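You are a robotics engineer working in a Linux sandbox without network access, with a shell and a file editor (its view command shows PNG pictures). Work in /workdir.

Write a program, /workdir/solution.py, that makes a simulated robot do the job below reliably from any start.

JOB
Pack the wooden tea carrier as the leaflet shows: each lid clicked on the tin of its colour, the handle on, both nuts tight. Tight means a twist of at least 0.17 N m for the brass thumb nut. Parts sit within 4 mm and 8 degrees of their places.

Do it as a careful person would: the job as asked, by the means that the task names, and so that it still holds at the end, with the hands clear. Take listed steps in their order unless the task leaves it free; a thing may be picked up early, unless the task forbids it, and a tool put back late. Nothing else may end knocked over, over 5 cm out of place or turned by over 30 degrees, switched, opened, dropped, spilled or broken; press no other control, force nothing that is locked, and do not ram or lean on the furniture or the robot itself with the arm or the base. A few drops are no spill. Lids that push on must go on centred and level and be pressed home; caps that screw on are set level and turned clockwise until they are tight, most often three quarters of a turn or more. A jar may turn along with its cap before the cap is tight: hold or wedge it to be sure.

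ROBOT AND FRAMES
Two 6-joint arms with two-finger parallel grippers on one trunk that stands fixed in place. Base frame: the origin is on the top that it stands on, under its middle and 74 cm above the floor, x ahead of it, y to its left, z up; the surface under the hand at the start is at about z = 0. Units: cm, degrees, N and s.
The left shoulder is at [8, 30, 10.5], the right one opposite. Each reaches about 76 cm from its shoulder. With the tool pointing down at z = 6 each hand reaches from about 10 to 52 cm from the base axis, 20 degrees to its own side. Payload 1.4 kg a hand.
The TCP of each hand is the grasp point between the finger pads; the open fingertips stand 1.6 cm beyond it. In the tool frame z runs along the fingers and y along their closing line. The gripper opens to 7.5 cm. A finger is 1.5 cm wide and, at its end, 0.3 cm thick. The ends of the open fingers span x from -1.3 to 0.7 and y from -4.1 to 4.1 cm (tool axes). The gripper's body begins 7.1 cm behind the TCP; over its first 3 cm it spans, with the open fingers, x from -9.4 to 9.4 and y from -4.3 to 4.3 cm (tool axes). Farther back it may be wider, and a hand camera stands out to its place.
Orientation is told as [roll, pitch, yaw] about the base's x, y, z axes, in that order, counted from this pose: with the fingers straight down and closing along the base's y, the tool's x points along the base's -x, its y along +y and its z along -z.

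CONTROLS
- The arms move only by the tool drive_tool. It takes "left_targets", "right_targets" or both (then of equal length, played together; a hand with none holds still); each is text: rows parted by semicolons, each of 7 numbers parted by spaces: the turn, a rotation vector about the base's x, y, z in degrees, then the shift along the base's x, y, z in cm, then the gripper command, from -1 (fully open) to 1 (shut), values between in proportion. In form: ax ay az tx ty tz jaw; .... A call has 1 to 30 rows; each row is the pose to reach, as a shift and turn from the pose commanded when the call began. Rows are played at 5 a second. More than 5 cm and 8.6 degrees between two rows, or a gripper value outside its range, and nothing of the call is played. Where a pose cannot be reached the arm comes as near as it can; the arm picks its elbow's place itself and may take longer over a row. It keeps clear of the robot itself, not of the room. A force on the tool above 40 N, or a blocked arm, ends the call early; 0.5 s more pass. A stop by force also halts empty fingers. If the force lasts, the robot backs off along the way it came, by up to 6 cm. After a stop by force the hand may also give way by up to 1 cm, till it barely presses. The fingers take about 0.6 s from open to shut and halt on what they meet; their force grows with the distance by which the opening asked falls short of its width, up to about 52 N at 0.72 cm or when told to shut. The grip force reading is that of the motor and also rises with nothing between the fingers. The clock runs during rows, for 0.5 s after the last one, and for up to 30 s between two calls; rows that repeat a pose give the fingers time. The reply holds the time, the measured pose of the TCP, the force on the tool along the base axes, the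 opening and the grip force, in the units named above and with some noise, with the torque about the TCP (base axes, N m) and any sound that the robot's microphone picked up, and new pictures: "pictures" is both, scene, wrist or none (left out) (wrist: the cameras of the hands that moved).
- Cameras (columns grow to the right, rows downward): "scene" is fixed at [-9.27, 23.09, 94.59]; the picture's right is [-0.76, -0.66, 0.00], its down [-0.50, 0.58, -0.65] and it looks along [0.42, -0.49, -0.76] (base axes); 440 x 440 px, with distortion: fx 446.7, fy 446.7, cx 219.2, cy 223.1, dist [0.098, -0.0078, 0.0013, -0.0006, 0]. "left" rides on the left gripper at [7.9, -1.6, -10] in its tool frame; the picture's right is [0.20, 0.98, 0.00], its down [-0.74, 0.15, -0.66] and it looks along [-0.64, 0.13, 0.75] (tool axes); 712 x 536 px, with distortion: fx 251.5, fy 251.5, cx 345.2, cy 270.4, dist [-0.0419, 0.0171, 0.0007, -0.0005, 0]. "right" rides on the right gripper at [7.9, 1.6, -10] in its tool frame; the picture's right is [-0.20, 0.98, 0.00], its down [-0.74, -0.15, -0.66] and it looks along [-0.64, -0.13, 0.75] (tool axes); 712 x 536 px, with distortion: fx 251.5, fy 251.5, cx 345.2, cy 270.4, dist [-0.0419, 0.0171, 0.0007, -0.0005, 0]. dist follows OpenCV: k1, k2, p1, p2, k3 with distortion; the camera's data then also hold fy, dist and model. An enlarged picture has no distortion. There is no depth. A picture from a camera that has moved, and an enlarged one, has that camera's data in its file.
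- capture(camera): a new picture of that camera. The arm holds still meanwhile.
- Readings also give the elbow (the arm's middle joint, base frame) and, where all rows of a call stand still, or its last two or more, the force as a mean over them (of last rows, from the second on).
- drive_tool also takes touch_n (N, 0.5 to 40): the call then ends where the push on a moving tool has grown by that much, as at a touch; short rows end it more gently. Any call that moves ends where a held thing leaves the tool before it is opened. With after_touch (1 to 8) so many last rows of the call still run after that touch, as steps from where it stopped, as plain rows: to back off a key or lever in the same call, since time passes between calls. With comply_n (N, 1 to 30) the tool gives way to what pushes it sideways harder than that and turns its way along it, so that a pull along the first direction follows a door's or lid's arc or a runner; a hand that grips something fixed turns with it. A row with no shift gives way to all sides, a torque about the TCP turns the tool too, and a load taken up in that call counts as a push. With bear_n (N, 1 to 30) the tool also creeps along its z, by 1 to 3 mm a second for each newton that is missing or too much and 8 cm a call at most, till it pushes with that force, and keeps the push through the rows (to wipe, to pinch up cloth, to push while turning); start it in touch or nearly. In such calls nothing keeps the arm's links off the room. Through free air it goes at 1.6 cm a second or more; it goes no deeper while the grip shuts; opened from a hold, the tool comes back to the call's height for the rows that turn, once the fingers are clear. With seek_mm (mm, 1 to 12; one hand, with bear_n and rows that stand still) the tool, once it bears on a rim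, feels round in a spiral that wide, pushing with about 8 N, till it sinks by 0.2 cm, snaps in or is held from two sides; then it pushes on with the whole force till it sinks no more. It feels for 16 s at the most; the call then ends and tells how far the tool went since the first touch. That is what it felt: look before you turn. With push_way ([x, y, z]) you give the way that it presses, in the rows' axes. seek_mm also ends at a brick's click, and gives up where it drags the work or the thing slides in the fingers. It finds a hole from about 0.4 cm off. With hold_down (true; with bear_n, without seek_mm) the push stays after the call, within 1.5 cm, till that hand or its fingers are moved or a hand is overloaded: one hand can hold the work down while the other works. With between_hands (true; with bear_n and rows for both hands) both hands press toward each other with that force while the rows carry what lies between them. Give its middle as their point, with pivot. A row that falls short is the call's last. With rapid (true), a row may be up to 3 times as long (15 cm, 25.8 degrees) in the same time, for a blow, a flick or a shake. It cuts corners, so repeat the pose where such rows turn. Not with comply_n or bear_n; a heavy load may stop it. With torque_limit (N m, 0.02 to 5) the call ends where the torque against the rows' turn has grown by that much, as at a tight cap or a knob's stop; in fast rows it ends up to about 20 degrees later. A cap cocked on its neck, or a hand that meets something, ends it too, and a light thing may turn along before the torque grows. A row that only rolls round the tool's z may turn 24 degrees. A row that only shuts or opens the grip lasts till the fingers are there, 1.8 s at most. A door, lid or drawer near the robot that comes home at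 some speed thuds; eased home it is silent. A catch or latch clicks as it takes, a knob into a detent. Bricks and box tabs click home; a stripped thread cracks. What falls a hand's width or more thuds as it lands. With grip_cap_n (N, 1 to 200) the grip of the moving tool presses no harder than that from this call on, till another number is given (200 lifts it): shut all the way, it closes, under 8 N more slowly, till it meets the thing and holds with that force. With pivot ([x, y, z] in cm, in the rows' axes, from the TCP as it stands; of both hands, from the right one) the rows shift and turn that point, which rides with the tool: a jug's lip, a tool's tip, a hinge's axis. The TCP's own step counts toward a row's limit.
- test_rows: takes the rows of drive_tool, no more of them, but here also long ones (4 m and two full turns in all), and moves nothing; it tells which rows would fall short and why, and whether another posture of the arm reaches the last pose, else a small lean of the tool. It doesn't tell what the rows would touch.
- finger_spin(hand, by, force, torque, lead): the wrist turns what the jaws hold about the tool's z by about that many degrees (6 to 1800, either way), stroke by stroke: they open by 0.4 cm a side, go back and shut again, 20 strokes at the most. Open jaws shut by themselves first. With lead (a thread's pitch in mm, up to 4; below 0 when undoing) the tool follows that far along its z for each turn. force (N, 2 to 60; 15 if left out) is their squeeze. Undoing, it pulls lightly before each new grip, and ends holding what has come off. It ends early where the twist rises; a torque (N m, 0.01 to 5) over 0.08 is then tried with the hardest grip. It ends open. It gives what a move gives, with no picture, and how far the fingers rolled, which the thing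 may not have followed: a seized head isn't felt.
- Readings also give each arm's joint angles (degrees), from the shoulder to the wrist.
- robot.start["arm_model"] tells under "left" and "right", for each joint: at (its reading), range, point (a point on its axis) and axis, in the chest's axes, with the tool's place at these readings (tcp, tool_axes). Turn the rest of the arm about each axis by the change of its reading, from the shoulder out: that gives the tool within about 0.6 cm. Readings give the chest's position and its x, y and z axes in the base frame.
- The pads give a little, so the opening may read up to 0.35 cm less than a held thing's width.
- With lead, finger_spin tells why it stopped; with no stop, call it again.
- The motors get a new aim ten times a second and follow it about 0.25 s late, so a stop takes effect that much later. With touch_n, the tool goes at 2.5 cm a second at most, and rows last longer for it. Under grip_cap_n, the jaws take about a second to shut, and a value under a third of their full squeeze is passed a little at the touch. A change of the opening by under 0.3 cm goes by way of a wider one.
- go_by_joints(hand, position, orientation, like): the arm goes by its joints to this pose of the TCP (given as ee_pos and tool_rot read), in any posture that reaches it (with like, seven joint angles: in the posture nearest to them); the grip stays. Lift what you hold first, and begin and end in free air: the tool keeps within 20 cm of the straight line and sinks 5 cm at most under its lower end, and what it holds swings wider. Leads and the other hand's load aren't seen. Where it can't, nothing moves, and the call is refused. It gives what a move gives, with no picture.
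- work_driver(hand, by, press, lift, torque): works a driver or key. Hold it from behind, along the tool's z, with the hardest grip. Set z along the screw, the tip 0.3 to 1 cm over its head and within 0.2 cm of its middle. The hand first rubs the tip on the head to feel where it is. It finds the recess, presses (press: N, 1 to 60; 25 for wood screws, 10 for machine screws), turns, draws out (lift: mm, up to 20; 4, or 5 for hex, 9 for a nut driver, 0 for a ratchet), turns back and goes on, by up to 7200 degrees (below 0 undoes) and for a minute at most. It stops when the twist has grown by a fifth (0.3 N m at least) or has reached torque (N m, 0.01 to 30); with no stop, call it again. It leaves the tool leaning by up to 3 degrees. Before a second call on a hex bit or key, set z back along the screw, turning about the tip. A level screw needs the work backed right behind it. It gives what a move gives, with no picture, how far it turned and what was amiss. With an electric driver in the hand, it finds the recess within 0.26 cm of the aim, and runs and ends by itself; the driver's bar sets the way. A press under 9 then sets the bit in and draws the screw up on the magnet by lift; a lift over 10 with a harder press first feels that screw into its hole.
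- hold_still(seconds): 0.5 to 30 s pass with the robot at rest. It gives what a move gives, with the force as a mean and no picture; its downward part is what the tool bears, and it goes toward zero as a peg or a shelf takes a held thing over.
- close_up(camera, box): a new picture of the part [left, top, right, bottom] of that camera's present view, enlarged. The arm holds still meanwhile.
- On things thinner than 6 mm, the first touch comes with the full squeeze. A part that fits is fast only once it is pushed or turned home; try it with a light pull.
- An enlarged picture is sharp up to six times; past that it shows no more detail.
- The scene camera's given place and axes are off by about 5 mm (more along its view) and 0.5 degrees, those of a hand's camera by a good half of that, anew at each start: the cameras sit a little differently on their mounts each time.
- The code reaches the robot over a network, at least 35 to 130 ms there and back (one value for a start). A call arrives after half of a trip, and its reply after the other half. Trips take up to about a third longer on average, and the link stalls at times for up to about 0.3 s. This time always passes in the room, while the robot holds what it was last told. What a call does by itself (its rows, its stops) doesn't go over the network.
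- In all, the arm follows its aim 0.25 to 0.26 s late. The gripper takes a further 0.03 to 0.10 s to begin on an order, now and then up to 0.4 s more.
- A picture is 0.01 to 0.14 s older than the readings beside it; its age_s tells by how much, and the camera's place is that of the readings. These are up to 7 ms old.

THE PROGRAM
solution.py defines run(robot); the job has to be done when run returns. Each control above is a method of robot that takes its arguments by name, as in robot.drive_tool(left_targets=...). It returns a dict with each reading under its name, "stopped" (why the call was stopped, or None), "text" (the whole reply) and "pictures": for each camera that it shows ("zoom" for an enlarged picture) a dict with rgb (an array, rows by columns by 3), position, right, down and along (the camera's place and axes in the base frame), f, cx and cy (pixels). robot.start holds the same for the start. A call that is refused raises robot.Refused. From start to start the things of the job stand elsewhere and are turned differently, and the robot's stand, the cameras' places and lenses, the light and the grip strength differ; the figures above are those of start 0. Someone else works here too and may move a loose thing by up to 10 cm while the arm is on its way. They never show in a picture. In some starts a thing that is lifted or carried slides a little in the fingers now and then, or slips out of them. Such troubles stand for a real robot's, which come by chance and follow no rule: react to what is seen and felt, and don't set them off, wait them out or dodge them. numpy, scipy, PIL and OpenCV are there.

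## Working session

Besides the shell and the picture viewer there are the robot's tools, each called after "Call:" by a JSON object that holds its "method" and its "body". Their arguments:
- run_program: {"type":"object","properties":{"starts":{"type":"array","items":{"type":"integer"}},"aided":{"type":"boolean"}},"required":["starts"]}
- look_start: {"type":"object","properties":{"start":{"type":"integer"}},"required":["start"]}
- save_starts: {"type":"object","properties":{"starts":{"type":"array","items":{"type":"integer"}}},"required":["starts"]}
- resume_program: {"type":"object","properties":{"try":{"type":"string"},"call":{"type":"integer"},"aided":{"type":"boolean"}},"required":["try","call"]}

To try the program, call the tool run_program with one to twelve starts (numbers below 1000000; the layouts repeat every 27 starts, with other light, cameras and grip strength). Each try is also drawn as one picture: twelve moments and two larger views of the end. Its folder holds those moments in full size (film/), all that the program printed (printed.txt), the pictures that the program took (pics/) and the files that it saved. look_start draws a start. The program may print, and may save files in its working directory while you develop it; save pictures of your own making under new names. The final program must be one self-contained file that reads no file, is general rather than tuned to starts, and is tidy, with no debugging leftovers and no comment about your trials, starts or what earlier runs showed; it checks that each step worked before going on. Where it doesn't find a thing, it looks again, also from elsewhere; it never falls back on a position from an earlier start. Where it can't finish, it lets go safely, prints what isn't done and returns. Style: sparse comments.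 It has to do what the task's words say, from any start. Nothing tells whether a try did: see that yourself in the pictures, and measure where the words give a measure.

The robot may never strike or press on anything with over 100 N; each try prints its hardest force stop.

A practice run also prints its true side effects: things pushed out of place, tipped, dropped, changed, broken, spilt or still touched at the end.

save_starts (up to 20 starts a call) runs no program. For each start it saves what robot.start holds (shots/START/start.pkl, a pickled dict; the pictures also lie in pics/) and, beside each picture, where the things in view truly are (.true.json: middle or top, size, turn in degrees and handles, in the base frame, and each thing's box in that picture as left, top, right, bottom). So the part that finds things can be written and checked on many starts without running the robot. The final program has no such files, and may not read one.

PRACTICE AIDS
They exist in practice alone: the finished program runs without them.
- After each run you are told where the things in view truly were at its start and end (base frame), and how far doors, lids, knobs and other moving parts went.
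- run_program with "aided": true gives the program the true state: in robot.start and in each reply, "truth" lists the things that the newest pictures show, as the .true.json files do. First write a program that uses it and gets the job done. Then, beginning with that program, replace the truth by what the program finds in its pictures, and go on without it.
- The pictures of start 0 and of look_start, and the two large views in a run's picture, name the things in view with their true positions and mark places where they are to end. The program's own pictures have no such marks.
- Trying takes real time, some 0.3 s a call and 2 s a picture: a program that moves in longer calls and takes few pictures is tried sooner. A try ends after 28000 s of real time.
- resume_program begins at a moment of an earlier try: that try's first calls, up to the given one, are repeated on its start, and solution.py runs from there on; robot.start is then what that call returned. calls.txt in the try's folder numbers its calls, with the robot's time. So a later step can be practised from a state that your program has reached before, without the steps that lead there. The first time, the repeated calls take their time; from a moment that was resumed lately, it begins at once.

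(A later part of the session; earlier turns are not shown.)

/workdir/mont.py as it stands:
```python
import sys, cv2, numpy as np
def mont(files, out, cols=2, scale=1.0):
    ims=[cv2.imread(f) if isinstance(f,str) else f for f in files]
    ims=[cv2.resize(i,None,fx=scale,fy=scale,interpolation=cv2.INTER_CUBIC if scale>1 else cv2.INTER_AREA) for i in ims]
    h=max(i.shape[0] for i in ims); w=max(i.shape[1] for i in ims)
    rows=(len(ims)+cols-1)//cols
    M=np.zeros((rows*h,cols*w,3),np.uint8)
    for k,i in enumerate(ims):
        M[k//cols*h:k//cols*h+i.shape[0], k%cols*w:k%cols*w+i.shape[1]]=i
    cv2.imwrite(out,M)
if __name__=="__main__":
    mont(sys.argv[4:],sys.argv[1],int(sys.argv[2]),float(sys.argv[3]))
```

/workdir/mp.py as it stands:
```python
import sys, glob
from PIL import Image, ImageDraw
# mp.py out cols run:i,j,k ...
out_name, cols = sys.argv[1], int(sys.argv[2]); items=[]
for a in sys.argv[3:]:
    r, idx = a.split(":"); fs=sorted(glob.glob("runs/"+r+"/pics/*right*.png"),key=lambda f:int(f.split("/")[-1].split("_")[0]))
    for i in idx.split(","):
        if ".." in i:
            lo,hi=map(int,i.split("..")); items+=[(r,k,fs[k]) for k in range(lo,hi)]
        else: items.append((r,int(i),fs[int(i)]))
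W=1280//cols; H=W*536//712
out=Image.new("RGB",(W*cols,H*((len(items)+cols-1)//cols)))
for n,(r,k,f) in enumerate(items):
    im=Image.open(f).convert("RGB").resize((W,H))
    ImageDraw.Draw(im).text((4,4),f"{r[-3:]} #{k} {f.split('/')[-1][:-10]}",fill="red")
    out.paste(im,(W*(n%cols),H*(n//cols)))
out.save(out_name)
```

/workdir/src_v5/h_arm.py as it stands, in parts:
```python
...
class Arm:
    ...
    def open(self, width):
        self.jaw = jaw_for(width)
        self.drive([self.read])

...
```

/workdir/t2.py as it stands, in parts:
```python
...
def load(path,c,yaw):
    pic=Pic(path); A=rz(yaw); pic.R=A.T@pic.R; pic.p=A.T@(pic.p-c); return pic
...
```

View /workdir/v/a.png

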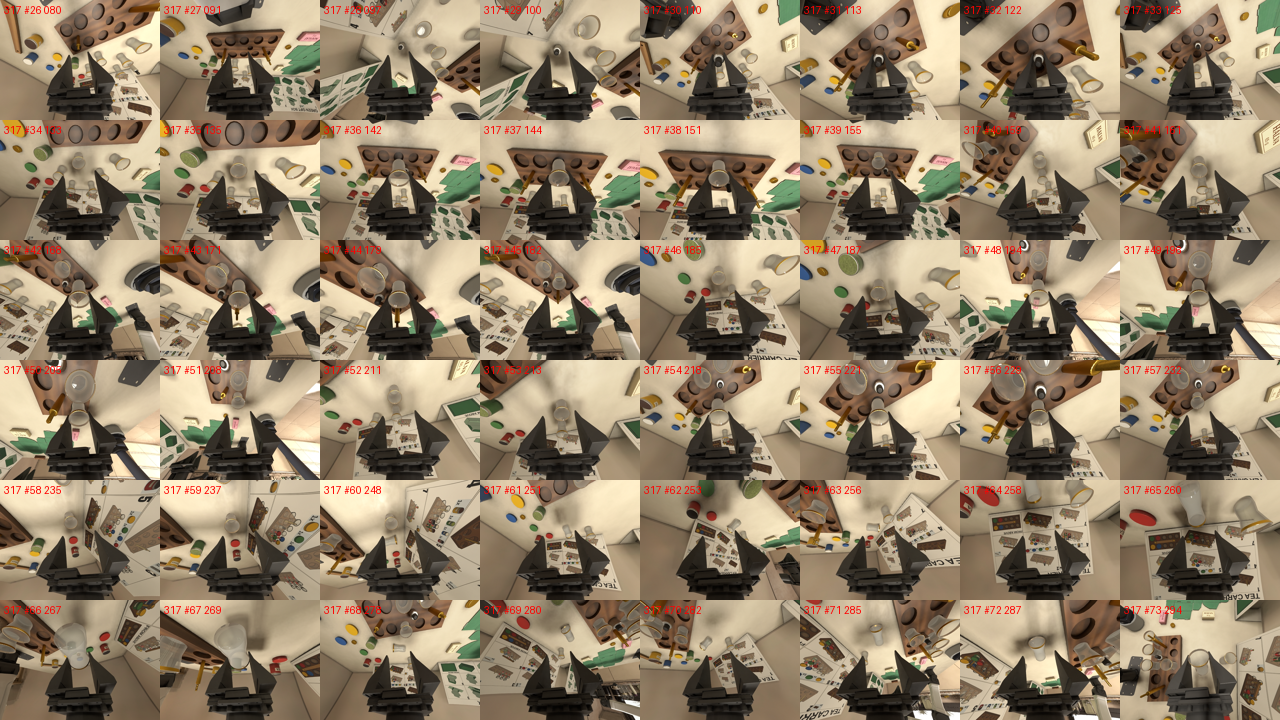

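View /workdir/v/b.png

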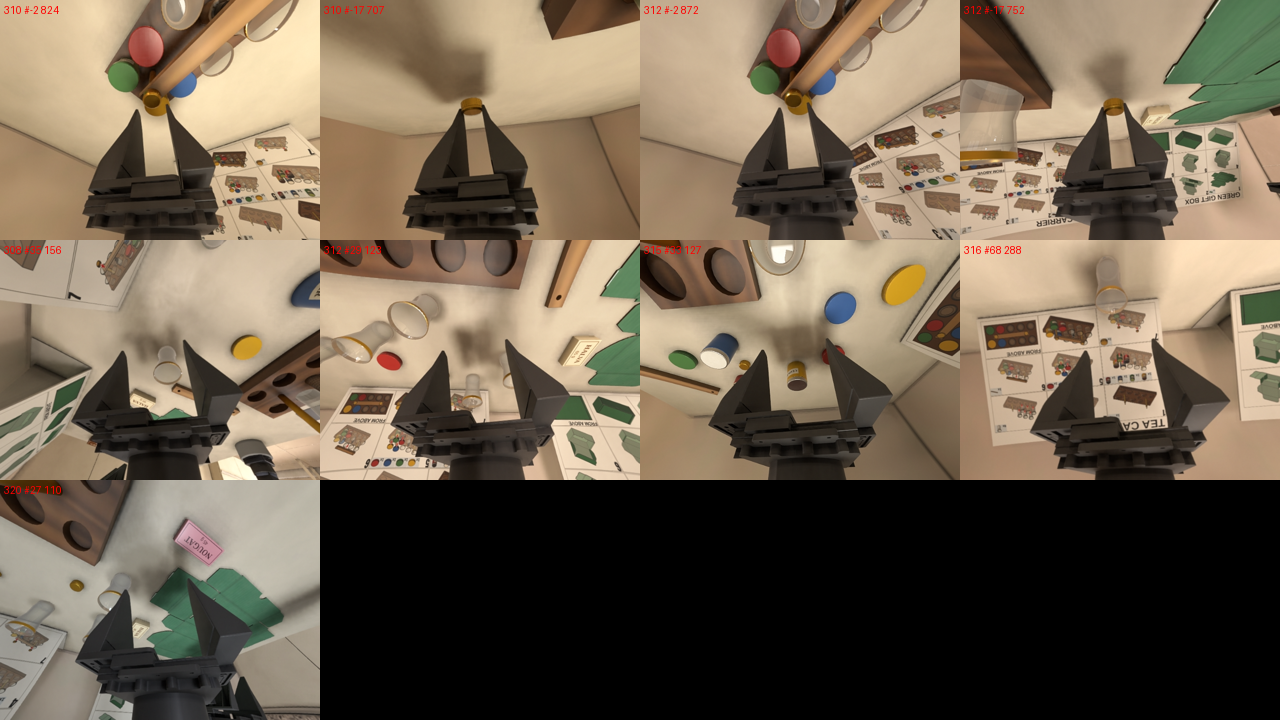

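```bash
cd /workdir; python3 mp.py v/a.png 3 044_start317:58,59,60,61,65,72; python3 - <<'EOF'
from dev import *
for i in (235,237,248):
    p=json.load(open(f'runs/044_start317/pics/{i}_right.json')); print(i,p['position'],p['along'])
EOF
grep -n "" runs/044_start317/calls.txt | sed -n 205,228p | cut -d: -f2 | tr '\n' ';'
```

```text
235 [50.47, -22.58, 27.57] [0.2163, -0.6458, -0.7322]
237 [51.46, -22.79, 24.6] [0.158, -0.6461, -0.7468]
248 [50.05, -11.32, 28.21] [0.2014, -0.5886, -0.7829]
205 326.0 s capture;206 329.7 s drive_tool;207 330.8 s drive_tool;208 332.2 s drive_tool;209 333.2 s drive_tool;210 334.0 s drive_tool;211 339.1 s drive_tool;212 340.3 s drive_tool;213 342.8 s drive_tool;214 349.0 s drive_tool;215 349.0 s capture;216 350.1 s drive_tool;217 353.7 s drive_tool;218 353.8 s capture;219 356.6 s drive_tool;220 356.6 s capture;221 361.2 s drive_tool;222 361.3 s capture;223 373.0 s drive_tool;224 373.0 s capture;225 375.5 s drive_tool;226 375.6 s capture;227 378.6 s drive_tool;228 379.4 s drive_tool;
```

View /workdir/v/a.png

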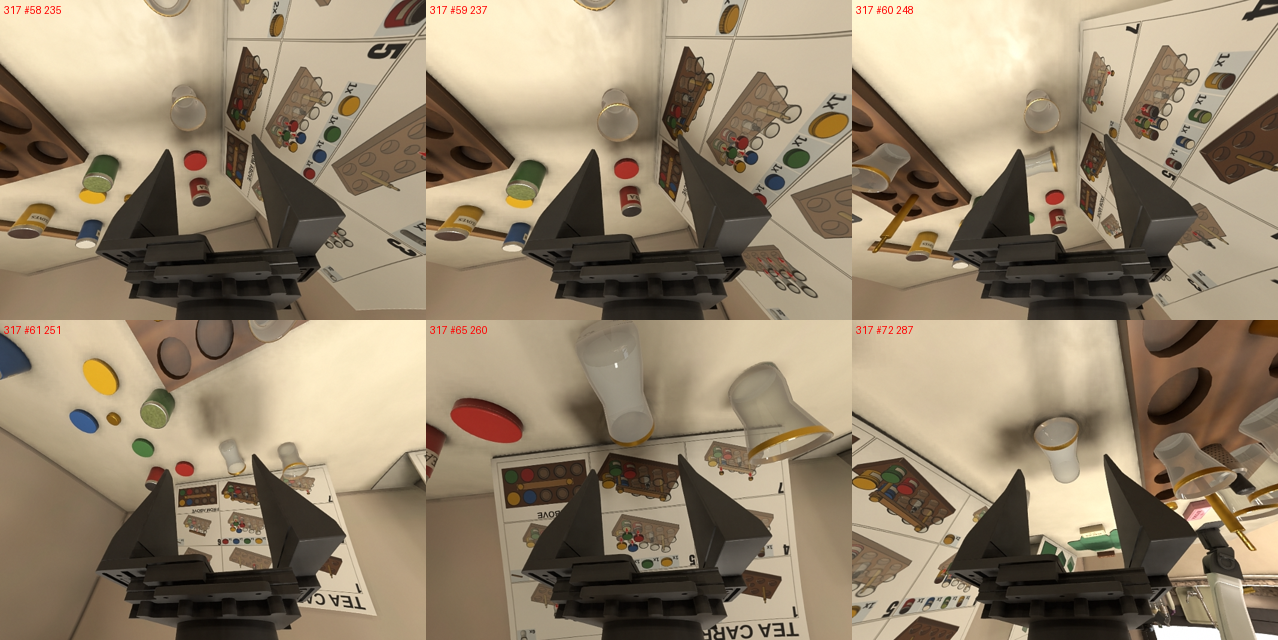

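```bash
cd /workdir; for r in runs/043_* runs/044_*; do cmp -s solution.py $r/solution.py || echo differs $r; done; echo checked; cat runs/043_*/printed.txt runs/044_*/printed.txt | sed 's/ at 0\..*//' | sort | uniq -c; grep -ho "0\.[0-9]* N m" runs/043_*/printed.txt runs/044_*/printed.txt | sort | sed -n '1p;$p'
```

```text
checked
     48 a nut is tight
      2 the blue tin slipped out
     24 the carrier is packed
      1 the glass has swung in the fingers
     13 the glass isn't where it was
      1 the glass wasn't gripped
      1 the green tin slipped out
      2 the handle slipped out
      1 the infuser isn't where it was
      1 the red tin slipped out
      1 the yellow lid has swung in the fingers
0.37 N m
0.51 N m
```

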